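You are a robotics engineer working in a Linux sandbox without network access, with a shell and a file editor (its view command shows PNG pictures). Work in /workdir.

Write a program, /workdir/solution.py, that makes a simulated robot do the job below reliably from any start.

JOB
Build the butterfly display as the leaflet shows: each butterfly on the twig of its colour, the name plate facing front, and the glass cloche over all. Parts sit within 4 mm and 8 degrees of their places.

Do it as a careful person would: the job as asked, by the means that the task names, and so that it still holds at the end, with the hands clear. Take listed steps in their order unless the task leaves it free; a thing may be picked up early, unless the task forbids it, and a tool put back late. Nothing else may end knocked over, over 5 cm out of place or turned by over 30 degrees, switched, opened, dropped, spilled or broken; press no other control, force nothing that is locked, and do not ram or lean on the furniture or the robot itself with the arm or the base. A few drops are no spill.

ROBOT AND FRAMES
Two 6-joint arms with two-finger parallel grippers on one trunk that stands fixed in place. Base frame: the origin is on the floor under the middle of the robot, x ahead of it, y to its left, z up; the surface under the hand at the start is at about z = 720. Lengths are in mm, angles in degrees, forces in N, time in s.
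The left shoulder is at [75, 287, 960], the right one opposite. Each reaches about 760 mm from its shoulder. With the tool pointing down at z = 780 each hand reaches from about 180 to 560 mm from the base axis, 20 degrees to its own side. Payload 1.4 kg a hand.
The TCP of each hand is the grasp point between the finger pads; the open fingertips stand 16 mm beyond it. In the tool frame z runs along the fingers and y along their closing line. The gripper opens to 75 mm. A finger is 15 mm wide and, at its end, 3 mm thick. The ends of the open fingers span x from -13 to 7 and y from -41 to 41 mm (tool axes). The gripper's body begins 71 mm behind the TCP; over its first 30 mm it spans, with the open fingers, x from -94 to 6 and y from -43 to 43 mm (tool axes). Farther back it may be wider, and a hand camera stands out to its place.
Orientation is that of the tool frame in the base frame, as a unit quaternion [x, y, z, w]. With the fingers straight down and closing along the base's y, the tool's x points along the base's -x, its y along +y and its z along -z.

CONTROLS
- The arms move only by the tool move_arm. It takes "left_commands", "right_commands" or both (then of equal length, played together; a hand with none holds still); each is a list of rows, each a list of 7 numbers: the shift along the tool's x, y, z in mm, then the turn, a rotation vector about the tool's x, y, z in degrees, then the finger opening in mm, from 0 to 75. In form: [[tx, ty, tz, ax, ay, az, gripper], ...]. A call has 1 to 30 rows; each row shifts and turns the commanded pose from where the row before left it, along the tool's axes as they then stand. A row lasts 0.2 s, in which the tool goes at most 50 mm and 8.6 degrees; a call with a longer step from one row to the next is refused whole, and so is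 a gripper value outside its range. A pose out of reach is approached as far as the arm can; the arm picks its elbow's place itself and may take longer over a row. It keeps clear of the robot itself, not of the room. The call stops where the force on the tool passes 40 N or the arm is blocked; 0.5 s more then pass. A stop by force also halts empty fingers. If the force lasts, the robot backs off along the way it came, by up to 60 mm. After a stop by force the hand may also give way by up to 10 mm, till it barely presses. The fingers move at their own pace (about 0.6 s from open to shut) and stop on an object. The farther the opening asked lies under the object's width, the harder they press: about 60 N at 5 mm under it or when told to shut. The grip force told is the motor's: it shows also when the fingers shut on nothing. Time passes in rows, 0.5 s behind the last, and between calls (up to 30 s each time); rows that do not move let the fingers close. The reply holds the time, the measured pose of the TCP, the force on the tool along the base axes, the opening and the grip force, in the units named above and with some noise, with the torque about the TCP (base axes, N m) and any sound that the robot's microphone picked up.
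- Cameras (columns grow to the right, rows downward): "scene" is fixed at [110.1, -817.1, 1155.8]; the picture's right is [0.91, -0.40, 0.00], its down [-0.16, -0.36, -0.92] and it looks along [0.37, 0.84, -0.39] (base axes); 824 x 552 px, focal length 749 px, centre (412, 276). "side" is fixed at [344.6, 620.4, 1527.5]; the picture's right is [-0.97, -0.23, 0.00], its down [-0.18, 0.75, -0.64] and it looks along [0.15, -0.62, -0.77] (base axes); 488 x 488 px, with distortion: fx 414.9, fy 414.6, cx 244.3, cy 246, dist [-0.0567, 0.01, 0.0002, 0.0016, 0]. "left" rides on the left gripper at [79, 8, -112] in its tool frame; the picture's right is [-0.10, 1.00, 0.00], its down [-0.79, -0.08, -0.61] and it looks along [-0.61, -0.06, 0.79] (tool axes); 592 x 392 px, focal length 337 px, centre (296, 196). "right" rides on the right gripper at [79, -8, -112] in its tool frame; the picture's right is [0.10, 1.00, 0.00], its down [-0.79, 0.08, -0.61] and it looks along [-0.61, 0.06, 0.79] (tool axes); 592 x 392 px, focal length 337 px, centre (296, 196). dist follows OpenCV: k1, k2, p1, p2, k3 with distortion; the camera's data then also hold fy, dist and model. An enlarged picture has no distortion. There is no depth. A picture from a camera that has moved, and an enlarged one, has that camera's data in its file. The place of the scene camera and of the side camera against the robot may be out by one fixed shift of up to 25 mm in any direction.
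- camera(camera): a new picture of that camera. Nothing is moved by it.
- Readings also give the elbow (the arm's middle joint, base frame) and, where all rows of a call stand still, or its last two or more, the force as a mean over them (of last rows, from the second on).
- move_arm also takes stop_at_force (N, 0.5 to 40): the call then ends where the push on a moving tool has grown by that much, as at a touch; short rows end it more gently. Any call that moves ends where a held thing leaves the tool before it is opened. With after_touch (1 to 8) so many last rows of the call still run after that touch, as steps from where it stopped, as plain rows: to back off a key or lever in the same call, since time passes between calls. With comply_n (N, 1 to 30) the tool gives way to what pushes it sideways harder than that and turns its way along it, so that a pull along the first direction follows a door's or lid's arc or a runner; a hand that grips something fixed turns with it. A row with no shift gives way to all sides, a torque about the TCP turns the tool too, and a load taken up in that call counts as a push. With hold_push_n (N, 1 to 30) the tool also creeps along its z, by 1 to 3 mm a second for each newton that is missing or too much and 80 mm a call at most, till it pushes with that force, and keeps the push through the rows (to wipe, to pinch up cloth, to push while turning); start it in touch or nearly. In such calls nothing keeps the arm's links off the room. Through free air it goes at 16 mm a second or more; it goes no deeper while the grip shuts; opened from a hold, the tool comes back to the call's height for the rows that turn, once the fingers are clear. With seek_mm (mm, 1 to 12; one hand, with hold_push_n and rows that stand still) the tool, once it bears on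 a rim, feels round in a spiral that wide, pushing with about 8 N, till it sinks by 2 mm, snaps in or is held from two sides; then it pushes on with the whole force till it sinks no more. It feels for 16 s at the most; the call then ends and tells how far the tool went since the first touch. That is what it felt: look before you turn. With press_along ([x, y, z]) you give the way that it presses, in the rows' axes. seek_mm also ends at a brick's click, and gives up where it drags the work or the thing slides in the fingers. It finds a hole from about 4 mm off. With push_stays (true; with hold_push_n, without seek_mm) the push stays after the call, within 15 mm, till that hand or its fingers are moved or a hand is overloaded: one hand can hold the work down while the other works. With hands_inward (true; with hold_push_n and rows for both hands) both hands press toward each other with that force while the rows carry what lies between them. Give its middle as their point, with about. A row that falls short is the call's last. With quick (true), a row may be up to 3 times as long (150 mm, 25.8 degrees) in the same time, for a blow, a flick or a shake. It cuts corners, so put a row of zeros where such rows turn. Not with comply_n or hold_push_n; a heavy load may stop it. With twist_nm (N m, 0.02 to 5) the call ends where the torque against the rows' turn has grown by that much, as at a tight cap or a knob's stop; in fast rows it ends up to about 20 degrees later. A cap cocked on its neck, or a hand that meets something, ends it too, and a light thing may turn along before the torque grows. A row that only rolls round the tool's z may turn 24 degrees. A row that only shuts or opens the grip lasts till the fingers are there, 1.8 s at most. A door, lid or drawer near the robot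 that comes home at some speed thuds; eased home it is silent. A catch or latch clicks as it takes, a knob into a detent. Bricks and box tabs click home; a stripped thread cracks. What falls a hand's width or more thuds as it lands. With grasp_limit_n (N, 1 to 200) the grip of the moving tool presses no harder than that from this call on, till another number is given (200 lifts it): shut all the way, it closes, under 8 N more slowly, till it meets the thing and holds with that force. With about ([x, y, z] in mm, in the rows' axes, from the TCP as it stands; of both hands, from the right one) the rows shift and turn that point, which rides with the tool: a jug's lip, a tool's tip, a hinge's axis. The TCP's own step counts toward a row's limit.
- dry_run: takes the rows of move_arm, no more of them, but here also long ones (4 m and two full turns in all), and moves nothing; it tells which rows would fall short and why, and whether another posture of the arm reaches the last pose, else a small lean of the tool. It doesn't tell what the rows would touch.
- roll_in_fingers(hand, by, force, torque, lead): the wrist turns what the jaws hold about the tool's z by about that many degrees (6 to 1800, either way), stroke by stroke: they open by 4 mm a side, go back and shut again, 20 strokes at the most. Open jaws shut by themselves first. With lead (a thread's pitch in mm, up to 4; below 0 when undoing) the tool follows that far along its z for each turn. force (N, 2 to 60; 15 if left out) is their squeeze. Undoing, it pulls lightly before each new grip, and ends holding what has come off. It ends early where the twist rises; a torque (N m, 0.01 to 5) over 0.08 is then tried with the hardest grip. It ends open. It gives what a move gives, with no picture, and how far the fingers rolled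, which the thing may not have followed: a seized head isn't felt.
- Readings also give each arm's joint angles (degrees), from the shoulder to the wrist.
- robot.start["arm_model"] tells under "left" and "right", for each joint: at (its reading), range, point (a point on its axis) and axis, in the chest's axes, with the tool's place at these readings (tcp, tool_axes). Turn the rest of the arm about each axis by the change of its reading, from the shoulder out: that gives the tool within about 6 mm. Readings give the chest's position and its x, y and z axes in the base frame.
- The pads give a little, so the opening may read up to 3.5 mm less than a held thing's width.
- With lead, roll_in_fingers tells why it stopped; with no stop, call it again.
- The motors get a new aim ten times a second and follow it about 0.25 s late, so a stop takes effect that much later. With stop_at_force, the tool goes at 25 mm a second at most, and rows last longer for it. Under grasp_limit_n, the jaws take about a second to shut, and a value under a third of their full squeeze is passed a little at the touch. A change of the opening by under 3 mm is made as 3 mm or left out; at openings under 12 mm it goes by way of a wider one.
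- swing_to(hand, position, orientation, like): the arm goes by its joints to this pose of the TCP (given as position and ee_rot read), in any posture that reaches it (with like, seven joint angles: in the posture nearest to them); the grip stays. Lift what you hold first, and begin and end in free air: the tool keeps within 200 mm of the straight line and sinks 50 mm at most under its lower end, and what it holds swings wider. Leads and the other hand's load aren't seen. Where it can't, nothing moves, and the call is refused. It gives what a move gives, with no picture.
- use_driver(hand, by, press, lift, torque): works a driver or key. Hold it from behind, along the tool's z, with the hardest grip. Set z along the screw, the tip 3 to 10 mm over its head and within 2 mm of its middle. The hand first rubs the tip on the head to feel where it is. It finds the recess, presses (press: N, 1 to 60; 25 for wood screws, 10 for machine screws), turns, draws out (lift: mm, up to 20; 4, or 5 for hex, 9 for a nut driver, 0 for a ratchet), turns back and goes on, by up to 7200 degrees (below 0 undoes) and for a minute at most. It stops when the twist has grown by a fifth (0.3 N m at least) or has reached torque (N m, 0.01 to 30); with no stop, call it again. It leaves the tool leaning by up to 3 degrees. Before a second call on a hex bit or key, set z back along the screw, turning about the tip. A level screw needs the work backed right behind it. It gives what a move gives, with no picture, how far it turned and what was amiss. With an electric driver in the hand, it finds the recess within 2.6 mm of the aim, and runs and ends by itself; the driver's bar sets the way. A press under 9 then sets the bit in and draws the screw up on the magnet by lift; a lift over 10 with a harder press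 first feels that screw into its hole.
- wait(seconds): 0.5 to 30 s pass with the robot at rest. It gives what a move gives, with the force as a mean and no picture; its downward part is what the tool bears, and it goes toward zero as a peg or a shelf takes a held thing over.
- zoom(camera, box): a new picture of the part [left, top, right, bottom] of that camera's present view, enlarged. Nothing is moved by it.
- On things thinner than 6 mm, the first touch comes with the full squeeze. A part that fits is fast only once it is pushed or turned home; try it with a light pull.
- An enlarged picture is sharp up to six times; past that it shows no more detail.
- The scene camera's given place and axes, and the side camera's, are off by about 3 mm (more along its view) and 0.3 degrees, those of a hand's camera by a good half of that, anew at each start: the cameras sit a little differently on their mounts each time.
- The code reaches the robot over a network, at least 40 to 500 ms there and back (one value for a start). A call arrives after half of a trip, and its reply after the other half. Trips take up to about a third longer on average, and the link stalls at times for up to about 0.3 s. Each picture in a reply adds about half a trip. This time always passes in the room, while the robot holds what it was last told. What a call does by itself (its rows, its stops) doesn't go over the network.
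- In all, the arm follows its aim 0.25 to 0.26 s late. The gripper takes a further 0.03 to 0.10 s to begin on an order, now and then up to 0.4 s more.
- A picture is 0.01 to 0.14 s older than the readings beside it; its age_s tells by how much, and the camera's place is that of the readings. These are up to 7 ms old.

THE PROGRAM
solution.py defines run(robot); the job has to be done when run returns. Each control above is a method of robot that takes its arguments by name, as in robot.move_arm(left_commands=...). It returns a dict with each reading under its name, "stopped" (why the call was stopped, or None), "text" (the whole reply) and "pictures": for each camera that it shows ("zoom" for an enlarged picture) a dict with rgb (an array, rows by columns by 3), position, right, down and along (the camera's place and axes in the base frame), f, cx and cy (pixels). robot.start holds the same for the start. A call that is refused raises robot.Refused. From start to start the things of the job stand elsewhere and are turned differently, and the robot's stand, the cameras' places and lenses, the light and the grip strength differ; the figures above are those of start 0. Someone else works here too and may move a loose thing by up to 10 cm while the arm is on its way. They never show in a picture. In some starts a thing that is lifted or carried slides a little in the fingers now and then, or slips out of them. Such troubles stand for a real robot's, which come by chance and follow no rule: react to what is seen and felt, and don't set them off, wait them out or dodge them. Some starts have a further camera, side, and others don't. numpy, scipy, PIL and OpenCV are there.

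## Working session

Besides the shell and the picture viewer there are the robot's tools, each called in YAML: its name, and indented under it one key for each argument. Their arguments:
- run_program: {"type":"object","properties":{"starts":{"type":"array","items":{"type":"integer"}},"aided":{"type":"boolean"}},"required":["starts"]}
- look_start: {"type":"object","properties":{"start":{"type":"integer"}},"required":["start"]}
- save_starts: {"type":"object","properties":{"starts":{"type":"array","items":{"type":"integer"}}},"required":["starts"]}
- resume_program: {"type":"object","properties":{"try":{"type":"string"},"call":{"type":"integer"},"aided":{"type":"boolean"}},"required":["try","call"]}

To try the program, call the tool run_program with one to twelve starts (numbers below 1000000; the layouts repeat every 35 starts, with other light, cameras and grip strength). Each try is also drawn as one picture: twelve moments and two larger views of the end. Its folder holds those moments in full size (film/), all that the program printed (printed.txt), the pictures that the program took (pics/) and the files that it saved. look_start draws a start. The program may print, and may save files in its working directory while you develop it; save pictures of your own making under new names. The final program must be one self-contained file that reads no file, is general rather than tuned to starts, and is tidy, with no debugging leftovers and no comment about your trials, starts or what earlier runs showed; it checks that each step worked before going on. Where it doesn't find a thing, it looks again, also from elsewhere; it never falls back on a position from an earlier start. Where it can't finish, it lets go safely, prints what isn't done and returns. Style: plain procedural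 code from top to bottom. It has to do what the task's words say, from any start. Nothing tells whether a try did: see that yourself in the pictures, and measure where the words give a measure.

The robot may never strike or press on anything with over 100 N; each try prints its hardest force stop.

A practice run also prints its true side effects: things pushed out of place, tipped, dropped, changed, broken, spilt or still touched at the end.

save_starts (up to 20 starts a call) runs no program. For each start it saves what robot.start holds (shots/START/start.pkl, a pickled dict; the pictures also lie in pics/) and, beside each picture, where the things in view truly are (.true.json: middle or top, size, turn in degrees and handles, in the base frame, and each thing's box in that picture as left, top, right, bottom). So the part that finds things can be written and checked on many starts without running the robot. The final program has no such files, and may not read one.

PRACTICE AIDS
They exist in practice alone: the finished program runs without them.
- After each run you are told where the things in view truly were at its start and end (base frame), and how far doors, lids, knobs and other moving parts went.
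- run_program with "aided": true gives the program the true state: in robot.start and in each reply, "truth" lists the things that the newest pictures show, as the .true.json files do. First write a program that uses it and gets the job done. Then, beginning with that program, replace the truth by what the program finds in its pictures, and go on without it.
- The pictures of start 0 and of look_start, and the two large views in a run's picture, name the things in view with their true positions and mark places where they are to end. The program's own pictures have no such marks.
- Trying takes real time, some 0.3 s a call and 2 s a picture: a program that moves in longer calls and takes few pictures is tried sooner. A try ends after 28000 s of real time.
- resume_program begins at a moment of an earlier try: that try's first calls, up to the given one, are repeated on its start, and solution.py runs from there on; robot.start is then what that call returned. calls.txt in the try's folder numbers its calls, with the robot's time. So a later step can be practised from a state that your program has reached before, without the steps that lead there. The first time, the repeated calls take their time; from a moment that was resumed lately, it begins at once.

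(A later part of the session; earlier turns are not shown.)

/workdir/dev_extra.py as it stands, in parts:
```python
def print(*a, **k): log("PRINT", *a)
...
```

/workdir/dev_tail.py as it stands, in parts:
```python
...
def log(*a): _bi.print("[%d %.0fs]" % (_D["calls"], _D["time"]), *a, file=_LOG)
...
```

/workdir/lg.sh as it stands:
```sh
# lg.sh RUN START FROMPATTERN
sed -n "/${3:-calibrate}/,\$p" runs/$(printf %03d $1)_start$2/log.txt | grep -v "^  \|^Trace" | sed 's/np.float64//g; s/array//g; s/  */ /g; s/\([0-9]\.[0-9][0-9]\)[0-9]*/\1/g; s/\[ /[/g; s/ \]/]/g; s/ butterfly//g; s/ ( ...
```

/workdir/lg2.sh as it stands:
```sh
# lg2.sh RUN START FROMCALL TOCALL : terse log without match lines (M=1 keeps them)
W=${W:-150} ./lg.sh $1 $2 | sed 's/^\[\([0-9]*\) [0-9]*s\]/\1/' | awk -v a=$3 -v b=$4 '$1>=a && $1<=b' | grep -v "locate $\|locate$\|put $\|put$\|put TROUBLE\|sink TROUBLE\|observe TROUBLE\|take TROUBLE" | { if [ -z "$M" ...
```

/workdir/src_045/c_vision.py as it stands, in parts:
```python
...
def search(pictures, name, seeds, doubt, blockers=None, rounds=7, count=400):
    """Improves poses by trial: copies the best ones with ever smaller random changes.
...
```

resume_program:
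  try: "045_start286"
  call: 583

```text
start 286: the program ran to its end; ended at 2907 s after 1436 calls; force stops 0; side effects: none; picture: runs/047_start286/film.png
truly, at the start (base frame, mm): round cloche base middle [522.0, 50.0, 747.0], turned -90.0 degrees; lower branch middle [480.0, 218.0, 754.0], turned 174.0 degrees; blue butterfly middle [502.0, -210.0, 763.0], turned -90.0 degrees; orange butterfly middle [577.0, -240.0, 763.0], turned -90.0 degrees; white butterfly middle [427.0, -255.0, 763.0], turned -90.0 degrees; green butterfly middle [577.0, -90.0, 763.0], turned -90.0 degrees; upper branch middle [594.0, 230.0, 768.0], turned -90.0 degrees; yellow butterfly middle [427.0, -330.0, 763.0], turned -90.0 degrees; red butterfly middle [577.0, -165.0, 763.0], turned -90.0 degrees; pink butterfly middle [427.0, -180.0, 763.0], turned -90.0 degrees; teal butterfly middle [502.0, -285.0, 763.0], turned -90.0 degrees; purple butterfly middle [502.0, -135.0, 763.0], turned -90.0 degrees; snail shell middle [371.0, 370.0, 744.0], turned -114.0 degrees; toadstool middle [464.0, 381.0, 750.0], turned -7.0 degrees; fir cone middle [453.0, 532.0, 742.0], turned -151.0 degrees; butterfly name plate middle [382.0, 50.0, 748.0], turned -90.0 degrees
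truly, at the end (base frame, mm): round cloche base middle [522.0, 50.0, 747.0], turned -90.0 degrees; lower branch middle [542.0, 50.0, 784.0], turned -89.0 degrees; blue butterfly middle [526.0, 101.0, 816.0], turned -89.0 degrees; orange butterfly middle [526.0, -3.0, 816.0], turned -89.0 degrees; white butterfly middle [565.0, 78.0, 816.0], turned -88.0 degrees; green butterfly middle [567.0, 27.0, 816.0], turned -79.0 degrees; upper branch middle [522.0, 51.0, 837.0], turned -89.0 degrees; yellow butterfly middle [497.0, 81.0, 870.0], turned -84.0 degrees; red butterfly middle [497.0, 21.0, 870.0], turned -88.0 degrees; pink butterfly middle [547.0, 83.0, 870.0], turned -86.0 degrees; teal butterfly middle [548.0, 18.0, 870.0], turned -87.0 degrees; purple butterfly middle [526.0, 49.0, 889.0], turned -86.0 degrees; snail shell middle [488.0, 49.0, 773.0], turned 5.0 degrees; toadstool middle [488.0, 93.0, 778.0], turned -65.0 degrees; fir cone middle [488.0, 7.0, 779.0], turned 140.0 degrees; butterfly name plate middle [463.0, 49.0, 771.0], turned -90.0 degrees
```

```bash
cd /workdir && cat > turns.py <<'E'
import re,sys
on=False; out=''
for l in open(f'runs/{int(sys.argv[1]):03d}_start{sys.argv[2]}/log.txt'):
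    c=l[1:].split()[0]
    if 'TEST' in l: on=True; out+='\n'+c+' '+' '.join(l.split()[3::2])+': '
    if '] review' in l: on=False
    if not on: continue
    if m:=re.search(r'is_seated (\w+) butterfly (\w)\w+ \[(.*?)\]',l): out+='%s%.0f '%(m[2],float(m[3].split()[5]))
    if m:=re.search(r'plan .*? merit (\S+) (\w)\w+ \[.*?\] (\S+) (\S+) (STOP)?',l): out+='<%s %s %s %s%s> '%(m[1],m[2],m[3],m[4],' STOP' if m[5] else '')
    if 'PRINT' in l: out+='"'+l.split(': ')[-1].strip()[:28]+'" '
    if '] straighten' in l: out+='S@'+c+' '
print(out)
E
python3 turns.py 47 286
```

```text
603 green -12: F17 <-64 l y-90 p50> F17 S@628 F7 F12 <-46 r y101 p55> F12 S@658 T1 
660 green 0: F-18 <-57 l y-79 p45> F-18 S@686 F-6 F-7 <-26 l y-90 p45> F-7 S@715 T-1 
717 blue 25: F-26 <-8 l y-79 p25> F-26 S@749 T0 
751 blue 0: F25 <-5 l y-90 p20> F26 S@779 T-1 
781 white -9: F5 <-17 l y90 p-30> F6 S@805 T-2 
807 white 0: F-11 <-17 l y90 p-25> F-11 S@839 T-5 
841 orange 40: F-45 <-13 l y-79 p40> F-44 S@870 T2 
872 orange 0: F41 <-13 l y-79 p40> F41 S@898 T2 F10 F-6 F-16 T-2 
1547 pink -10: F10 <-13 l y101 p-25> F10 S@1574 T2 
1576 pink 0: F-12 <-11 l y101 p-15> F-12 S@1604 T1 
1606 yellow 35: F-34 <-12 l y-90 p40> F-34 S@1633 T1 
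1635 yellow 0: F36 <-15 l y-90 p45> F36 S@1661 T-2 
1663 purple 9: F-8 <-51 l y-79 p25> F-8 S@1682 T3 
1684 purple 0: F11 <-29 l y-79 p25> F11 S@1704 T1 
1706 teal -20: F26 <-28 r y90 p65> F26 S@1731 T-0 
1733 teal 0: F-27 <-38 r y101 p65> F-28 S@1755 F-7 F-8 <-21 r y79 p45> F-9 S@1781 T-1 
1783 red 8: T0 
1788 red 0: F8 <-17 r y79 p50> F8 S@1811 T-2 
1813 blue -10: F10 <-5 l y90 p-20> F10 S@1839 T2 
1841 blue 0: F-10 <-7 l y90 p-20> F-10 S@1866 T2 
1868 green 10: F-10 <-45 r y-90 p-50> F-10 S@1885 "a pose is out of the right a" F-7 <-43 r y-90 p-55> F-6 S@1904 "a pose is out of the right a" F-5 <-45 r y-90 p-55> F-4 S@1926 "a pose is out of the right a" T6 
1931 green 0: F30 "no grip reaches both the par" F23 "no grip reaches both the par" F22 <-157 r y79 p65> F22 S@1965 F13 F13 <-86 r y-101 p-40> F13 "a pose is out of the right a" F14 <-72 r y-101 p-45> F14 S@2002 F10 T11 T1 T1 T4 T4 T3 T2 T3 T-0 T11 
```

```bash
cd /workdir && python3 build.py && wc -l solution.py && cat dev_extra.py | head -50 && W=130 ./lg2.sh 47 286 900 1547 | grep -E "PRINT|STOP|=====|is_seated" | head -80
```

```text
2517 lines
2516 solution.py
def print(*a, **k): log("PRINT", *a)
_install2 = install
def install(cell, name):
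    if _D["calls"] > 1400 or cell["tries"][name] > 7: log("ABORT"); _print("abort at", name); raise SystemExit
    return _install2(cell, name)
```

```bash
cd /workdir && cat src/z_main.py
```

```text
# --------------------------------------------------------------------- job

STEPS = (("fir cone", "snail", "toadstool", "name plate"),
         ("lower branch",),
         ("blue butterfly", "white butterfly", "green butterfly", "orange butterfly"),
         ("upper branch",),
         ("pink butterfly", "yellow butterfly", "purple butterfly", "teal butterfly", "red butterfly"),
         ("cloche",))
TRIES = 12


def prepare(cell):
    """Finds the base, learns each arm's errors from it and looks where the parts are."""
    for arm in cell["arms"].values():
        follow(cell, arm, [arm["joints"], REST])
    for _ in range(3):
        find_base(cell)
        if all(calibrate(cell, cell["arms"][hand]) for hand in HANDS[::-1]):
            return take_stock(cell)
    raise Trouble("the hand cameras do not see the base well")


def review(cell):
    """Looks over the display from both sides; small parts that are not seen seated are no longer done."""
    pictures, middle = [], apply(cell["poses"]["base"], (0, 0, 65 if "upper branch" in cell["done"] else 50))
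    for hand, arm in cell["arms"].items():
        if stand_back(cell, arm):
            arm["opening"] = OPEN
        pictures += look_at(cell, arm, middle, 110, 2, (280, 340, 400), np.sign(SHOULDER[hand]) * (0, 0.25, 0))
    follow_base(cell, pictures)
    cell["done"] = [name for name in cell["done"] if name in STANDS or seen_seated(cell, pictures, name)]


def complete(cell, names):
    """Works on these parts until all are seated; a stubborn one waits while the others go in."""
    tries = cell["tries"]
    while any(name not in cell["done"] for name in names):
        name = min((name for name in names if name not in cell["done"]), key=lambda name: tries[name] // 4)
        if tries[name] >= TRIES:
            raise Trouble("the %s would not go into its place" % name)
        tries[name] += 1
        try:
            if install(cell, name):
                cell.update(done=cell["done"] + [name], bumps=[])
                if name in STANDS:
                    seat = seat_of(cell, name)
                    cell["poses"][name] = seat @ spin(2, turn_of(inv(seat) @ cell["poses"][name])[2])
        except Trouble as trouble:
            print("%s: %s" % (name, trouble))
            if any(arm["holds"] for arm in cell["arms"].values()):
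                raise


def run(robot):
    cell = dict(robot=robot, poses={}, hints={}, bumps=[], done=[], tries=dict.fromkeys(SEATS, 0),
                arms={hand: new_arm(robot.start, hand) for hand in HANDS})
    due = []
    try:
        prepare(cell)
        for step in STEPS:
            due += step
            complete(cell, due)
            if len(step) > 1:
                review(cell)
                complete(cell, due[::-1])
    except (Trouble, robot.Refused) as trouble:
        print("Stopped: %s." % trouble)
    for arm in cell["arms"].values():
        try:
            if arm["holds"]:
                set_down(cell, arm)
            stand_back(cell, arm)
        except (Trouble, robot.Refused) as trouble:
            print("The %s hand is not clear: %s." % (arm["hand"], trouble))
    missing = [name for step in STEPS for name in step
               if name not in cell["done"] or (name not in ROUND and abs(yaws_of(cell, name)[0]) > 8)]
    print("Not done: %s." % ", ".join(missing) if missing else "The display is complete.")
```

```bash
cd /workdir && cat src/h_handling.py
```

```text
# ---------------------------------------------------------------- handling

HOVER, EMPTY, GENTLE_GRIP, FULL_GRIP, CLOCHE_MASS = 12.0, 0.4, 40, 200, 0.54
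HELD_DOUBTS = {"cloche": (3, 3, 3, 1.5, 1.5, 0.1), "name plate": (1, 2, 2, 4, 0.2, 0.5),
               **dict.fromkeys(BUTTERFLIES, (2, 2, 2, 4, 4, 0.2))}
CLOCHE_STAGES, BRANCH_LEEWAY = (185, 150, 104, 60, 24), 1.8


def check_hold(cell, arm):
    """Notices when the fingers have lost their part, or when it has slid down and they have it by a thinner place."""
    name = arm["holds"]
    if name and arm["width"] < EMPTY:
        cell["hints"][name] = place = tool_of(arm)[:2, 3]
        if name == "cloche":
            seat = seat_of(cell, name)[:3, 3]
            cell["poses"][name] = shift(seat if norm(place - seat[:2]) < 30 else np.r_[place, TRAY])
        arm.update(holds=None, load=0.0)
        raise Trouble("it is not in the fingers")
    if name and arm["width"] < arm["gripped"] - 5:
        slid = shift(0, 0, -30 if name in BUTTERFLIES else -10) @ held_pose(arm)
        arm.update(held=inv(tool_of(arm)) @ slid, gripped=arm["width"])


def back_off(cell, arm):
    """Opens the fingers a little and draws the hand back along them; at the end of its reach it leans for that."""
    set_fingers(cell, arm, min(max(arm["width"], arm["gripped"]) + SPARE_OPENING - 2, OPEN))
    tool = tool_of(arm)
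    for back, speed in ((14, 0.15), (BACK_OFF, 0.4)):
        pose = tool @ shift(0, 0, -back)
        for _ in range(5):
            if np.isnan(motor_joints(arm, pose)).any():
                pose = moved(pose, np.array([0, 0, 0, 0, -2.0, 0]), pose[:3, 3])
        nudge(cell, arm, pose, speed=speed)


def lift(cell, arm, height):
    """Raises the held part straight up, slowly at first."""
    start, done = arm["joints"], 0
    while done < height:
        done = min(done + (40 if done else 16), height)
        drive(cell, arm, arm["aim"] + raised(arm, start, done) - arm["joints"], 0.3 if done > 16 else 0.15)
        check_hold(cell, arm)


def glance(cell, arm, name, pose):
    """A part's pose as one picture by the hand before it shows it; a rough outline does not tell its distance."""
    (point, radius), doubt = focus_of(name, pose, 8), (2.5, 0.1) if name == "cloche" else (2, 0.5)
    picture = photograph(cell, arm, point, radius)
    if len(outline(picture, name, pose, standing_pieces(cell, [name]))[0]) < 20:
        return pose
    seen, rating = match(cell, [picture], name, pose, doubt)
    if rating < 0.45:
        for step in ring(4.5, 0, sides=8) @ picture["pose"][:3, :3].T:
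            other, other_rating = match(cell, [picture], name, shift(step) @ pose, doubt)
            if other_rating - 0.1 > rating:
                seen, rating = other, other_rating - 0.1
    if rating < 0.3:
        raise Trouble("it is no longer where it was")
    view = unit(point - picture["pose"][:3, 3]) * (name in ("snail", "fir cone"))
    return shift(view * (view @ (point - middle_of(name, seen)))) @ seen


def take(cell, name, move):
    """Grips a part as planned, unless the last looks on the way show it seated; tells whether it did."""
    arm, pose = cell["arms"][move["hand"]], cell["poses"][name]
    grip = move["aim"] @ move["tool"]
    arm.update(opening=min(move["width"] + SPARE_OPENING, OPEN), gripped=move["width"])
    travel(cell, arm, motor_joints(arm, pose @ grip @ shift(0, 0, -BACK_OFF)))
    for back in (BACK_OFF, 20):
        settle(cell, arm, pose @ grip @ shift(0, 0, -back), 2.5)
        pose = glance(cell, arm, name, pose)
    cell["poses"][name] = pose
    if is_seated(cell, name):
        nudge(cell, arm, pose @ grip @ shift(0, 0, -BACK_OFF))
        return False
    settle(cell, arm, pose @ grip @ shift(0, 0, -7), 1.5, 2)
    settle(cell, arm, pose @ grip, 1.0)
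    set_fingers(cell, arm, 0.0, grasp_limit_n=FULL_GRIP if name == "cloche" else GENTLE_GRIP)
    if not max(move["width"] - 4.5, EMPTY) < arm["width"] < move["width"] + 4:
        back_off(cell, arm)
        raise Trouble("the fingers did not shut on it")
    if name in BUTTERFLIES:
        set_fingers(cell, arm, 0.0, grasp_limit_n=FULL_GRIP)
    held = inv(move["tool"]) if name == "name plate" else inv(tool_of(arm)) @ pose @ move["aim"]
    arm.update(holds=name, held=held, drift=np.zeros(3), watched=np.zeros(3), gripped=arm["width"],
               load=CLOCHE_MASS * (name == "cloche"))
    cell["poses"].pop(name)
    return True


def watch(cell, arm, points, distances):
    """Brings the other hand's camera to a new side from which it sees these points.

    It looks along the fingers' closing line if it can, as their own camera looks across that.
    """
    watcher, middle = other_arm(cell, arm), points.mean(axis=0)
    joints, eyes = viewpoints(watcher, middle, distances, (0, 12, 24, 34, 44, 54))
    blockers = standing_pieces(cell) + arm_pieces(arm, arm["joints"], arm["width"])
    blockers += placed_pieces(arm["holds"], held_pose(arm))
    blind, views = np.mean([hidden(point, eyes, blockers) for point in points], axis=0), unit(eyes - middle)
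    if arm["holds"] == "cloche":
        slant = 60 * (unit(views[:, :2]) @ unit(arm["watched"][:2])) ** 2 + 60 * np.abs(views[:, 2] - 0.6)
    else:
        slant = 9 / (0.15 + (views @ tool_of(arm)[:3, 1]) ** 2) + 10 * views[:, 2]
        slant += 15 * (views @ arm["watched"] > 0.96)
    costs = (70 * blind + slant + norm(eyes - middle) / 25 + np.abs(joints - watcher["joints"]).max(axis=1) / 15
             + RANDOM.uniform(0, 3, len(eyes)))
    if not go_to_best(cell, watcher, joints, costs, 35) and arm["holds"] == "cloche":
        raise Trouble("the other hand finds no place to watch from")
    arm["watched"] = unit((tool_of(watcher) @ watcher["camera"])[:3, 3] - middle)


def watch_rim(cell, arm):
    watch(cell, arm, apply(held_pose(arm), ring(82, 0, sides=12)) * (1, 1, 0.7), (340, 400, 460))


def pictures_of(cell, arm, seat):
    """Pictures of the held part and its seat: by its own hand's camera, then by the other's."""
    name, pose, watcher = arm["holds"], held_pose(arm), other_arm(cell, arm)
    if name != "cloche":
        point = (middle_of(name, pose) + seat[:3, 3]) / 2
        return [photograph(cell, each, point, SHAPES[name]["radius"] + 25) for each in (arm, watcher)]
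    point, radius = (pose[:3, 3] + seat[:3, 3]) / 2, 90 + 0.35 * (pose[2, 3] - seat[2, 3])
    pictures = [photograph(cell, arm, *focus_of(name, pose, 8)), photograph(cell, watcher, point, radius)]
    watch_rim(cell, arm)
    return pictures + [photograph(cell, watcher, point, radius)]


def shares_found(fit):
    """For each picture of a fit, the share of the outline that was found; little outline counts as mostly found."""
    return (fit["found"] + 7) / (fit["sought"] + 10)


def fit_held(cell, pictures, name, start):
    """Fits a held part near a pose; the farther off a fit lies, the better its outline has to match.

    Outline that a fit puts out of sight counts as not found.
    """
    doubt, small = np.array(HELD_DOUBTS.get(name, (2, 2, 2, 4, 4, 4))), name != "cloche"
    blockers, top = standing_pieces(cell), apply(start, 1.4 * SHAPES[name]["middle"])
    expected = [0.8 * len(outline(picture, name, start, blockers)[0]) for picture in pictures]

    def merit(fit):
        change, share = inv(start) @ fit["pose"], fit["found"].sum() / (fit["sought"].sum() + 10)
        return share + shares_found(fit).mean() - 0.04 * np.sqrt(norm(change[:3, 3]) + tilt_of(change))

    def best_from(poses, widening):
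        poses = [*poses, search(pictures, name, [start], widening * doubt, blockers)[0]]
        fits = [fit_edges(pictures, name, pose, doubt, blockers, slack=TIGHT) for pose in poses]
        return max((dict(fit, sought=np.maximum(fit["sought"], expected)) for fit in fits), key=merit)

    tipped = moved(start, np.r_[np.diag(doubt)[3:5], -np.diag(doubt)[3:5]], top)
    along_view = shift(np.outer((-8, -4, 4, 8), unit(top - pictures[0]["pose"][:3, 3]))) @ start
    best = best_from([start, *tipped, *along_view] if small else [start], 1)
    for widening in (2, 3, 4):
        if shares_found(best).min() < (0.6 if small else 0.4):
            fit = best_from(shift(np.outer((-5, 5), (widening - 1) * UP)) @ start if small else [], widening)
            best = fit if merit(fit) > merit(best) + 0.1 else best
    return best


def observe(cell, arm, host, place):
    """The held part's pose against its host as the cameras see it, and how far the arm's readings are out."""
    name, read = arm["holds"], held_pose(arm)
    taken = pictures_of(cell, arm, cell["poses"][host] @ place)
    taken[0]["pose"] = shift(arm["drift"]) @ taken[0]["pose"]
    pictures = registered(cell, taken, host, placed_pieces(name, read))
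    if not pictures and host != "tray":
        raise HostMissing("the %s is not seen where it was" % host)
    if host in STANDS and pictures[0]["adrift"]:
        raise Trouble("its own hand's camera does not make out the %s" % host)
    pictures = pictures or taken
    change = apply(pictures[0]["pose"] @ inv(taken[0]["pose"]), read[:3, 3]) - read[:3, 3]
    for picture in pictures[1:]:
        picture["other_arm"] = [(piece, shift(arm["drift"] + change) @ pose) for piece, pose in picture["other_arm"]]
    fit = fit_held(cell, pictures, name, shift(change) @ read)
    if fit["support"] < 0.33 or (name != "cloche" and shares_found(fit).min() < 0.35):
        raise Trouble("it does not sit in the fingers as expected")
    return fit["pose"], arm["drift"] + change


def measure(cell, arm, host, place):
    """Notes how the part is seen to sit in the fingers; gives the change in mm and degrees."""
    before = held_pose(arm)
    pose, arm["drift"] = observe(cell, arm, host, place)
    arm["held"] = inv(tool_of(arm)) @ pose
    change = inv(before) @ pose
    return norm(change[:3, 3]), tilt_of(change)


def over(cell, arm, host, place, height):
    """The tool's pose that has the held part at a height over a place on a host."""
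    return shift(0, 0, height) @ cell["poses"][host] @ place @ inv(arm["held"])


def line_up(cell, arm, host, place, entry):
    """Brings the held part just over a place on a host, as both cameras see it."""
    if not try_travel(cell, arm, motor_joints(arm, over(cell, arm, host, place, entry + HOVER + 8))):
        travel(cell, arm, motor_joints(arm, over(cell, arm, host, place, entry + HOVER)))
    check_hold(cell, arm)
    settle(cell, arm, over(cell, arm, host, place, entry + HOVER), 2.5, 2)
    rings = [ring(radius, entry + height, sides=5)
             for radius, height in ((5, 1), (5, HOVER / 2), (5, HOVER), (5, HOVER + 5), (8, HOVER + entry + 2))]
    watch(cell, arm, apply(cell["poses"][host] @ place, np.concatenate(rings)), (230, 280, 340, 420, 520))
    held, levels = arm["held"], []
    for index in range(5):
        distance, angle = measure(cell, arm, host, place)
        levels.append((cell["poses"][host] @ place)[2, 3])
        if levels[-1] < levels[0] - 2:
            arm["held"] = held
            raise Trouble("it presses on the %s" % host)
        stages = np.array([over(cell, arm, host, place, height) for height in (0, entry + 4.5)])
        if angle > 10 or joint_room(rough_joints(arm, stages)).min() < 0:
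            raise Trouble("it has turned in the fingers")
        if index and distance < 1 and angle < 1.5:
            break
        settle(cell, arm, over(cell, arm, host, place, entry + 4.5), 1.2, 4)


def line_up_cloche(cell, arm, place):
    """Lowers the cloche over the display by stages, each after looks at its rim from two sides."""
    offset = held_pose(arm)[:3, 3] - (cell["poses"]["base"] @ place)[:3, 3]
    height = offset[2] if norm(offset[:2]) < 20 else CLOCHE_STAGES[0]
    if norm(offset[:2]) >= 20:
        travel(cell, arm, motor_joints(arm, over(cell, arm, "base", place, height + 3)))
    watch_rim(cell, arm)
    for stage in [height] + [stage for stage in CLOCHE_STAGES if stage < height - 5]:
        for step in np.linspace(height, stage, int((height - stage) / 16) + 2)[1:]:
            settle(cell, arm, over(cell, arm, "base", place, step), 1.5, 3)
        for _ in range(4):
            if measure(cell, arm, "base", place)[0] < 2:
                break
            settle(cell, arm, over(cell, arm, "base", place, stage), 1.2, 4)
        height = stage


def way_to_middle(cell, host, place):
    """How a place on a branch has to shift for the branch to come to the middle of its play."""
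    middle = true_seat(cell, host)
    return ((middle - middle @ spin(2, yaws_of(cell, host)[1])) @ place)[:2, 3]


def sink(cell, arm, host, place, entry):
    """Lowers the held part into its seat, and sees at two depths that it is going in.

    Once it is in a branch, it takes that to the middle of its play.
    """
    def offset():
        return (inv(goal) @ held_pose(arm))[:3, 3]

    def aim(height, share):
        approach(cell, arm, goal @ shift(0, 0, height) @ inv(arm["held"]), share)
        check_hold(cell, arm)

    def is_seen_down_to(height):
        pose = observe(cell, arm, host, place)[0]
        seen = (inv(cell["poses"][host] @ place) @ pose)[:3, 3]
        return norm(seen[:2]) < 5 and seen[2] < height

    goal = cell["poses"][host] @ place
    for _ in range(2):
        for index in range(10):
            if norm(offset()[:2]) < 0.45 + 0.07 * index and entry - 0.5 < offset()[2] < entry + 3.5:
                break
            aim(entry + 2, 0.75)
        hovering = arm["aim"]
        for share in (1.0, 0.7):
            if offset()[2] > entry - 4.5 and norm(offset()[:2]) < 3:
                aim(entry - 6, share)
        if offset()[2] < entry - 2:
            break
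        drive(cell, arm, hovering, 0.15)
    if offset()[2] < entry - 2 and is_seen_down_to(entry - 2.8):
        middle = (true_seat(cell, host) if host in STANDS else cell["poses"][host]) @ place
        goal = frame(between(goal, middle, 0.6)[:3, :3], middle[:3, 3])
        for share in (1.0, 0.8, 0.8):
            if offset()[2] > 1.5 or (norm(offset()[:2]) > 1.5 and host in STANDS):
                aim(0.3, share)
        for index in range(3):
            if not is_seen_down_to(6 if arm["holds"] in BUTTERFLIES else 3.2):
                break
            if host not in STANDS or abs(yaws_of(cell, host)[1]) < BRANCH_LEEWAY or index == 2:
                return
            goal[:2, 3] = held_pose(arm)[:2, 3] + way_to_middle(cell, host, place)
            aim(0.3, 1.0)
    drive(cell, arm, hovering, 0.15)
    raise Trouble("it does not go in")


def let_go(cell, arm, pose):
    """Eases the held part's weight off the arm and releases it; it then has this pose."""
    if arm["load"]:
        arm["load"] = 0.0
        for _ in range(2):
            drive(cell, arm, arm["joints"], 0.1)
    cell["poses"][arm["holds"]] = pose
    arm["holds"] = None
    back_off(cell, arm)


def straighten(cell, arm, move):
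    """Turns a butterfly that is gripped in its sleeve, and lets go; lifting it could draw the branch out."""
    name, start = arm["holds"], held_pose(arm)
    (host, place, _), change = SEATS[name], inv(move["start"]) @ move["end"]
    try:
        for share in np.linspace(0, 1, int(norm(turn_of(change)) / 8) + 2)[1:]:
            settle(cell, arm, between(start, start @ change, share) @ inv(arm["held"]), 0.8, 4 if share == 1 else 1)
        for _ in range(2):
            picture = photograph(cell, arm, *focus_of(host, cell["poses"][host], 5))
            seen = registered(cell, [picture], host, placed_pieces(name, held_pose(arm)))
            if not seen or abs(yaws_of(cell, host)[1]) < BRANCH_LEEWAY:
                break
            approach(cell, arm, shift(*way_to_middle(cell, host, place), 0) @ tool_of(arm))
    finally:
        let_go(cell, arm, move["end"])


def lay(cell, arm, pose):
    """Lays the held part on the tray at this pose, if there is a way there."""
    tool = pose @ inv(arm["held"])
    if not try_travel(cell, arm, motor_joints(arm, shift(0, 0, 25) @ tool)):
        return False
    settle(cell, arm, shift(0, 0, 10) @ tool, 2, 2)
    settle(cell, arm, tool, 1.5, 2)
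    let_go(cell, arm, held_pose(arm))
    return True


def put(cell, arm, move):
    """Takes the held part to the end of a planned move and lets go of it there."""
    name = arm["holds"]
    host, entry = SEATS[name][0] if move["final"] else "tray", SEATS[name][2]
    place = inv(cell["poses"][host]) @ move["end"]
    if not move["final"] and height_over_floor(name, move["end"]) < 1:
        if not lay(cell, arm, move["end"]):
            raise Trouble("there is no clear way to where it can be gripped anew")
        return
    if name == "cloche":
        line_up_cloche(cell, arm, place)
    else:
        line_up(cell, arm, host, place, entry)
    sink(cell, arm, host, place, entry)
    let_go(cell, arm, cell["poses"][host] @ place)


def set_down(cell, arm):
    """Lays the held part on a free place of the tray as it is held, and lets go."""
    name, cloud = arm["holds"], obstacles(cell, arm)
    for spot in free_spots(cloud, 0):
        for yaw, pitch in itertools.product((0, 40, -40), (0, 20, 35)):
            tool = shift(spot) @ pointing(yaw, pitch)
            tool = shift(0, 0, max(-height_over_floor(name, tool @ arm["held"]), TRAY + 22)) @ tool
            if joint_room(rough_joints(arm, tool)) > 3 and gap_at(arm, tool, arm["width"], cloud) > 3:
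                if lay(cell, arm, tool @ arm["held"]):
                    return
    raise Trouble("there is no place to set it down")


def is_seated(cell, name):
    """Whether a part is in its seat; a butterfly that was set often, or has passed before, may be turned more."""
    error = inv(seat_of(cell, name)) @ cell["poses"][name]
    tilt, yaw, offset = tilt_of(error), np.abs(yaws_of(cell, name)).max(), apply(error, PIVOT) - PIVOT
    if name == "cloche":
        return norm(offset[:2]) < 5 and offset[2] < 3.2 and tilt < 2
    leeway = np.interp(cell["tries"][name], (1, 6, 9), (5, 6.3, 180)) + 0.8 * (name in cell["done"])
    straight = name in ROUND or yaw < (leeway if name in BUTTERFLIES else 20)
    return norm(offset[:2]) < 4 and offset[2] < 3 and tilt < 10 and straight


def seen_seated(cell, pictures, name):
    """Whether these pictures show a part in its seat."""
    pictures = registered(cell, pictures, SEATS[name][0]) or pictures
    doubt = (2.5, 0.1) if name == "cloche" else (1.5, 3)
    pose, rating = match(cell, pictures, name, cell["poses"][name], doubt, (0.5, 0.08))
    if rating > 0.4:
        cell["poses"][name] = pose
    return rating > 0.4 and is_seated(cell, name)


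def recover(cell, arm, move, trouble, attempt):
    """Lifts a part that did not go in; if its host is missing, makes way and looks for the base."""
    name, missing = arm["holds"], isinstance(trouble, HostMissing)
    if norm(held_pose(arm)[:2, 3] - move["end"][:2, 3]) < 25:
        height = CLOCHE_LIFT if name == "cloche" and (missing or attempt > 3) else 30
        lift(cell, arm, move["end"][2, 3] + height - held_pose(arm)[2, 3])
    if missing:
        if name != "cloche":
            try_travel(cell, arm, REST)
        seek_base(cell)


def deliver(cell, move):
    """Moves the gripped part, by new plans if need be; gives the move that did it, or None if it was laid aside."""
    arm = cell["arms"][move["hand"]]
    name = arm["holds"]
    if move["in_place"]:
        straighten(cell, arm, move)
        return move
    lift(cell, arm, CLOCHE_LIFT if name == "cloche" else LIFT)
    for attempt in range(7):
        try:
            put(cell, arm, move)
            return move
        except Trouble as trouble:
            check_hold(cell, arm)
            if not arm["holds"]:
                raise
            print("%s: %s; trying again" % (name, trouble))
            recover(cell, arm, move, trouble, attempt)
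        move = plan(cell, name, attempt > 3, move["away_from"])
        if not move:
            break
    return set_down(cell, arm)


def make_room(cell, name):
    """Moves the nearest loose part away from one that cannot be gripped where it lies."""
    point = middle_of(name, cell["poses"][name])
    gaps = {other: norm(apply(pose, SHAPES[other]["cloud"]) - point).min() for other, pose in cell["poses"].items()
            if other in LYING_TILT and other not in (name, *cell["done"])}
    for other in sorted((other for other in gaps if gaps[other] < 70), key=gaps.get):
        locate(cell, other)
        move = plan(cell, other, away_from=point)
        if move:
            if take(cell, other, move):
                deliver(cell, move)
            return


def install(cell, name):
    """Moves a part once, into its seat or toward it; tells whether it is then seen seated."""
    locate(cell, name)
    if is_seated(cell, name):
        return True
    if name != "cloche":
        mind_cloche(cell, cell["poses"][name][:3, 3])
    move = plan(cell, name)
    if not move:
        if cell["tries"][name] > 1:
            make_room(cell, name)
        raise Trouble("no grip reaches both the part and its seat")
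    if not take(cell, name, move):
        return True
    move = deliver(cell, move)
    if not move or not move["final"]:
        return False
    lookers = [move["hand"]] if name == "cloche" else HANDS
    pictures = [photograph(cell, cell["arms"][hand], *focus_of(name, move["end"], 25)) for hand in lookers]
    return seen_seated(cell, pictures, name)
```

run_program:
  starts: [288,290,296,297,300,301]

```text
start 288: the program ran to its end; ended at 1311 s after 898 calls; force stops 0; side effects: none; picture: runs/048_start288/film.png
truly, at the start (base frame, mm): round cloche base middle [464.0, -59.0, 747.0], turned -89.0 degrees; lower branch middle [269.0, 116.0, 741.0], turned 113.0 degrees; blue butterfly middle [447.0, -319.0, 763.0], turned -89.0 degrees; orange butterfly middle [523.0, -348.0, 763.0], turned -89.0 degrees; white butterfly middle [373.0, -365.0, 763.0], turned -89.0 degrees; green butterfly middle [521.0, -198.0, 763.0], turned -89.0 degrees; upper branch middle [503.0, 124.0, 764.0], turned 131.0 degrees; yellow butterfly middle [374.0, -440.0, 763.0], turned -89.0 degrees; red butterfly middle [522.0, -273.0, 763.0], turned -89.0 degrees; pink butterfly middle [372.0, -290.0, 763.0], turned -89.0 degrees; teal butterfly middle [449.0, -394.0, 763.0], turned -89.0 degrees; purple butterfly middle [446.0, -244.0, 763.0], turned -89.0 degrees; snail shell middle [406.0, 284.0, 744.0], turned 8.0 degrees; toadstool middle [464.0, 411.0, 741.0], turned 143.0 degrees; fir cone middle [362.0, 417.0, 742.0], turned 171.0 degrees; butterfly name plate middle [324.0, -61.0, 748.0], turned -89.0 degrees
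truly, at the end (base frame, mm): round cloche base middle [464.0, -59.0, 747.0], turned -89.0 degrees; lower branch middle [484.0, -58.0, 784.0], turned -90.0 degrees; blue butterfly middle [467.0, -6.0, 816.0], turned -89.0 degrees; orange butterfly middle [466.0, -109.0, 816.0], turned -90.0 degrees; white butterfly middle [507.0, -31.0, 816.0], turned -90.0 degrees; green butterfly middle [510.0, -84.0, 816.0], turned -89.0 degrees; upper branch middle [465.0, -58.0, 837.0], turned -89.0 degrees; yellow butterfly middle [442.0, -30.0, 870.0], turned -88.0 degrees; red butterfly middle [442.0, -89.0, 870.0], turned -88.0 degrees; pink butterfly middle [489.0, -25.0, 870.0], turned -89.0 degrees; teal butterfly middle [491.0, -90.0, 870.0], turned -90.0 degrees; purple butterfly middle [468.0, -60.0, 889.0], turned -89.0 degrees; snail shell middle [430.0, -59.0, 773.0], turned -18.0 degrees; toadstool middle [429.0, -17.0, 778.0], turned 71.0 degrees; fir cone middle [430.0, -102.0, 779.0], turned -17.0 degrees; butterfly name plate middle [406.0, -59.0, 772.0], turned -89.0 degrees

start 290: the program ran to its end; ended at 1507 s after 919 calls; force stops 0; side effects: none; picture: runs/048_start290/film.png
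truly, at the start (base frame, mm): round cloche base middle [522.0, 0.0, 747.0], turned -90.0 degrees; lower branch middle [490.0, 177.0, 754.0], turned 149.0 degrees; blue butterfly middle [502.0, -260.0, 763.0], turned -90.0 degrees; orange butterfly middle [577.0, -290.0, 763.0], turned -90.0 degrees; white butterfly middle [427.0, -305.0, 763.0], turned -90.0 degrees; green butterfly middle [577.0, -140.0, 763.0], turned -90.0 degrees; upper branch middle [594.0, 180.0, 768.0], turned -90.0 degrees; yellow butterfly middle [427.0, -380.0, 763.0], turned -90.0 degrees; red butterfly middle [577.0, -215.0, 763.0], turned -90.0 degrees; pink butterfly middle [427.0, -230.0, 763.0], turned -90.0 degrees; teal butterfly middle [502.0, -335.0, 763.0], turned -90.0 degrees; purple butterfly middle [502.0, -185.0, 763.0], turned -90.0 degrees; snail shell middle [484.0, 465.0, 735.0], turned 51.0 degrees; toadstool middle [371.0, 297.0, 750.0], turned 171.0 degrees; fir cone middle [408.0, 473.0, 742.0], turned 39.0 degrees; butterfly name plate middle [382.0, 0.0, 748.0], turned -90.0 degrees
truly, at the end (base frame, mm): round cloche base middle [522.0, 0.0, 747.0], turned -90.0 degrees; lower branch middle [542.0, 0.0, 784.0], turned -90.0 degrees; blue butterfly middle [526.0, 50.0, 816.0], turned -84.0 degrees; orange butterfly middle [525.0, -51.0, 816.0], turned -88.0 degrees; white butterfly middle [566.0, 27.0, 816.0], turned -90.0 degrees; green butterfly middle [566.0, -27.0, 816.0], turned -89.0 degrees; upper branch middle [523.0, -1.0, 837.0], turned -89.0 degrees; yellow butterfly middle [497.0, 29.0, 870.0], turned -84.0 degrees; red butterfly middle [500.0, -31.0, 870.0], turned -86.0 degrees; pink butterfly middle [546.0, 32.0, 870.0], turned -91.0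 degrees; teal butterfly middle [549.0, -36.0, 870.0], turned -91.0 degrees; purple butterfly middle [527.0, -2.0, 889.0], turned -88.0 degrees; snail shell middle [488.0, -1.0, 773.0], turned 23.0 degrees; toadstool middle [488.0, 43.0, 778.0], turned -81.0 degrees; fir cone middle [488.0, -43.0, 779.0], turned 94.0 degrees; butterfly name plate middle [462.0, 0.0, 771.0], turned -90.0 degrees

start 296: the program ran to its end; ended at 1571 s after 867 calls; force stops 0; side effects: none; picture: runs/048_start296/film.png
truly, at the start (base frame, mm): round cloche base middle [478.0, -54.0, 747.0], turned -90.0 degrees; lower branch middle [409.0, 136.0, 765.0], turned -90.0 degrees; blue butterfly middle [458.0, -314.0, 763.0], turned -90.0 degrees; orange butterfly middle [533.0, -344.0, 763.0], turned -90.0 degrees; white butterfly middle [383.0, -359.0, 763.0], turned -90.0 degrees; green butterfly middle [533.0, -194.0, 763.0], turned -90.0 degrees; upper branch middle [550.0, 126.0, 768.0], turned -90.0 degrees; yellow butterfly middle [383.0, -434.0, 763.0], turned -90.0 degrees; red butterfly middle [533.0, -269.0, 763.0], turned -90.0 degrees; pink butterfly middle [383.0, -284.0, 763.0], turned -90.0 degrees; teal butterfly middle [458.0, -389.0, 763.0], turned -90.0 degrees; purple butterfly middle [458.0, -239.0, 763.0], turned -90.0 degrees; snail shell middle [376.0, 416.0, 735.0], turned -12.0 degrees; toadstool middle [338.0, 197.0, 750.0], turned 72.0 degrees; fir cone middle [339.0, 406.0, 742.0], turned 27.0 degrees; butterfly name plate middle [338.0, -54.0, 748.0], turned -90.0 degrees
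truly, at the end (base frame, mm): round cloche base middle [478.0, -54.0, 747.0], turned -90.0 degrees; lower branch middle [499.0, -54.0, 784.0], turned -91.0 degrees; blue butterfly middle [484.0, -3.0, 816.0], turned -91.0 degrees; orange butterfly middle [482.0, -106.0, 816.0], turned -91.0 degrees; white butterfly middle [522.0, -28.0, 816.0], turned -91.0 degrees; green butterfly middle [524.0, -80.0, 816.0], turned -90.0 degrees; upper branch middle [479.0, -54.0, 837.0], turned -90.0 degrees; yellow butterfly middle [455.0, -26.0, 870.0], turned -91.0 degrees; red butterfly middle [456.0, -84.0, 870.0], turned -90.0 degrees; pink butterfly middle [505.0, -21.0, 870.0], turned -91.0 degrees; teal butterfly middle [504.0, -88.0, 870.0], turned -91.0 degrees; purple butterfly middle [484.0, -54.0, 889.0], turned -90.0 degrees; snail shell middle [444.0, -55.0, 773.0], turned -10.0 degrees; toadstool middle [444.0, -12.0, 778.0], turned 107.0 degrees; fir cone middle [444.0, -98.0, 779.0], turned -168.0 degrees; butterfly name plate middle [419.0, -54.0, 771.0], turned -90.0 degrees

start 297: the program ran to its end; ended at 1273 s after 879 calls; force stops 0; side effects: none; picture: runs/048_start297/film.png
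truly, at the start (base frame, mm): round cloche base middle [522.0, 0.0, 747.0], turned -90.0 degrees; lower branch middle [387.0, 172.0, 750.0], turned -84.0 degrees; blue butterfly middle [502.0, -260.0, 763.0], turned -90.0 degrees; orange butterfly middle [577.0, -290.0, 763.0], turned -90.0 degrees; white butterfly middle [427.0, -305.0, 763.0], turned -90.0 degrees; green butterfly middle [577.0, -140.0, 763.0], turned -90.0 degrees; upper branch middle [641.0, 180.0, 764.0], turned -131.0 degrees; yellow butterfly middle [427.0, -380.0, 763.0], turned -90.0 degrees; red butterfly middle [577.0, -215.0, 763.0], turned -90.0 degrees; pink butterfly middle [427.0, -230.0, 763.0], turned -90.0 degrees; teal butterfly middle [502.0, -335.0, 763.0], turned -90.0 degrees; purple butterfly middle [502.0, -185.0, 763.0], turned -90.0 degrees; snail shell middle [497.0, 208.0, 744.0], turned -55.0 degrees; toadstool middle [511.0, 484.0, 741.0], turned 115.0 degrees; fir cone middle [377.0, 342.0, 751.0], turned 20.0 degrees; butterfly name plate middle [382.0, 0.0, 748.0], turned -90.0 degrees
truly, at the end (base frame, mm): round cloche base middle [522.0, 0.0, 747.0], turned -90.0 degrees; lower branch middle [542.0, 0.0, 784.0], turned -89.0 degrees; blue butterfly middle [526.0, 52.0, 816.0], turned -84.0 degrees; orange butterfly middle [526.0, -52.0, 816.0], turned -89.0 degrees; white butterfly middle [565.0, 26.0, 816.0], turned -90.0 degrees; green butterfly middle [566.0, -25.0, 816.0], turned -90.0 degrees; upper branch middle [523.0, -1.0, 837.0], turned -89.0 degrees; yellow butterfly middle [499.0, 30.0, 870.0], turned -86.0 degrees; red butterfly middle [499.0, -32.0, 870.0], turned -90.0 degrees; pink butterfly middle [546.0, 32.0, 870.0], turned -90.0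 degrees; teal butterfly middle [548.0, -33.0, 870.0], turned -89.0 degrees; purple butterfly middle [527.0, 0.0, 889.0], turned -89.0 degrees; snail shell middle [488.0, 0.0, 773.0], turned -27.0 degrees; toadstool middle [488.0, 42.0, 778.0], turned 3.0 degrees; fir cone middle [488.0, -43.0, 779.0], turned 32.0 degrees; butterfly name plate middle [462.0, 0.0, 771.0], turned -90.0 degrees

start 300: the program ran to its end; ended at 1387 s after 884 calls; force stops 0; side effects: none; picture: runs/048_start300/film.png
truly, at the start (base frame, mm): round cloche base middle [472.0, -100.0, 747.0], turned -90.0 degrees; lower branch middle [357.0, 91.0, 761.0], turned -59.0 degrees; blue butterfly middle [452.0, -360.0, 763.0], turned -90.0 degrees; orange butterfly middle [527.0, -390.0, 763.0], turned -90.0 degrees; white butterfly middle [377.0, -405.0, 763.0], turned -90.0 degrees; green butterfly middle [527.0, -240.0, 763.0], turned -90.0 degrees; upper branch middle [596.0, 73.0, 764.0], turned 110.0 degrees; yellow butterfly middle [377.0, -480.0, 763.0], turned -90.0 degrees; red butterfly middle [527.0, -315.0, 763.0], turned -90.0 degrees; pink butterfly middle [377.0, -330.0, 763.0], turned -90.0 degrees; teal butterfly middle [452.0, -435.0, 763.0], turned -90.0 degrees; purple butterfly middle [452.0, -285.0, 763.0], turned -90.0 degrees; snail shell middle [480.0, 113.0, 744.0], turned -99.0 degrees; toadstool middle [360.0, 381.0, 741.0], turned -157.0 degrees; fir cone middle [419.0, 264.0, 751.0], turned -176.0 degrees; butterfly name plate middle [332.0, -100.0, 748.0], turned -90.0 degrees
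truly, at the end (base frame, mm): round cloche base middle [472.0, -100.0, 747.0], turned -90.0 degrees; lower branch middle [492.0, -100.0, 784.0], turned -91.0 degrees; blue butterfly middle [479.0, -49.0, 816.0], turned -91.0 degrees; orange butterfly middle [475.0, -151.0, 816.0], turned -90.0 degrees; white butterfly middle [516.0, -76.0, 816.0], turned -90.0 degrees; green butterfly middle [515.0, -125.0, 816.0], turned -91.0 degrees; upper branch middle [473.0, -100.0, 837.0], turned -89.0 degrees; yellow butterfly middle [449.0, -72.0, 870.0], turned -90.0 degrees; red butterfly middle [450.0, -130.0, 870.0], turned -89.0 degrees; pink butterfly middle [496.0, -65.0, 870.0], turned -89.0 degrees; teal butterfly middle [496.0, -132.0, 870.0], turned -89.0 degrees; purple butterfly middle [475.0, -100.0, 889.0], turned -88.0 degrees; snail shell middle [438.0, -100.0, 773.0], turned -138.0 degrees; toadstool middle [438.0, -57.0, 778.0], turned -160.0 degrees; fir cone middle [438.0, -144.0, 779.0], turned 67.0 degrees; butterfly name plate middle [412.0, -100.0, 771.0], turned -90.0 degrees

start 301: the program ran to its end; ended at 1310 s after 839 calls; force stops 0; side effects: none; picture: runs/048_start301/film.png
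truly, at the start (base frame, mm): round cloche base middle [481.0, -42.0, 747.0], turned -90.0 degrees; lower branch middle [292.0, 132.0, 743.0], turned 99.0 degrees; blue butterfly middle [462.0, -302.0, 763.0], turned -90.0 degrees; orange butterfly middle [537.0, -332.0, 763.0], turned -90.0 degrees; white butterfly middle [387.0, -348.0, 763.0], turned -90.0 degrees; green butterfly middle [536.0, -182.0, 763.0], turned -90.0 degrees; upper branch middle [504.0, 132.0, 756.0], turned 6.0 degrees; yellow butterfly middle [387.0, -423.0, 763.0], turned -90.0 degrees; red butterfly middle [537.0, -257.0, 763.0], turned -90.0 degrees; pink butterfly middle [387.0, -273.0, 763.0], turned -90.0 degrees; teal butterfly middle [462.0, -377.0, 763.0], turned -90.0 degrees; purple butterfly middle [461.0, -227.0, 763.0], turned -90.0 degrees; snail shell middle [389.0, 436.0, 731.0], turned 172.0 degrees; toadstool middle [423.0, 283.0, 750.0], turned 115.0 degrees; fir cone middle [400.0, 183.0, 751.0], turned 118.0 degrees; butterfly name plate middle [341.0, -43.0, 748.0], turned -90.0 degrees
truly, at the end (base frame, mm): round cloche base middle [481.0, -42.0, 747.0], turned -90.0 degrees; lower branch middle [502.0, -43.0, 784.0], turned -90.0 degrees; blue butterfly middle [487.0, 10.0, 816.0], turned -90.0 degrees; orange butterfly middle [486.0, -95.0, 816.0], turned -90.0 degrees; white butterfly middle [528.0, -17.0, 816.0], turned -90.0 degrees; green butterfly middle [527.0, -67.0, 816.0], turned -89.0 degrees; upper branch middle [483.0, -42.0, 837.0], turned -90.0 degrees; yellow butterfly middle [459.0, -13.0, 870.0], turned -93.0 degrees; red butterfly middle [460.0, -72.0, 870.0], turned -87.0 degrees; pink butterfly middle [506.0, -9.0, 870.0], turned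 -89.0 degrees; teal butterfly middle [505.0, -76.0, 870.0], turned -90.0 degrees; purple butterfly middle [486.0, -42.0, 889.0], turned -89.0 degrees; snail shell middle [447.0, -43.0, 773.0], turned 74.0 degrees; toadstool middle [448.0, 0.0, 778.0], turned 72.0 degrees; fir cone middle [448.0, -85.0, 779.0], turned -23.0 degrees; butterfly name plate middle [421.0, -43.0, 771.0], turned -90.0 degrees
```

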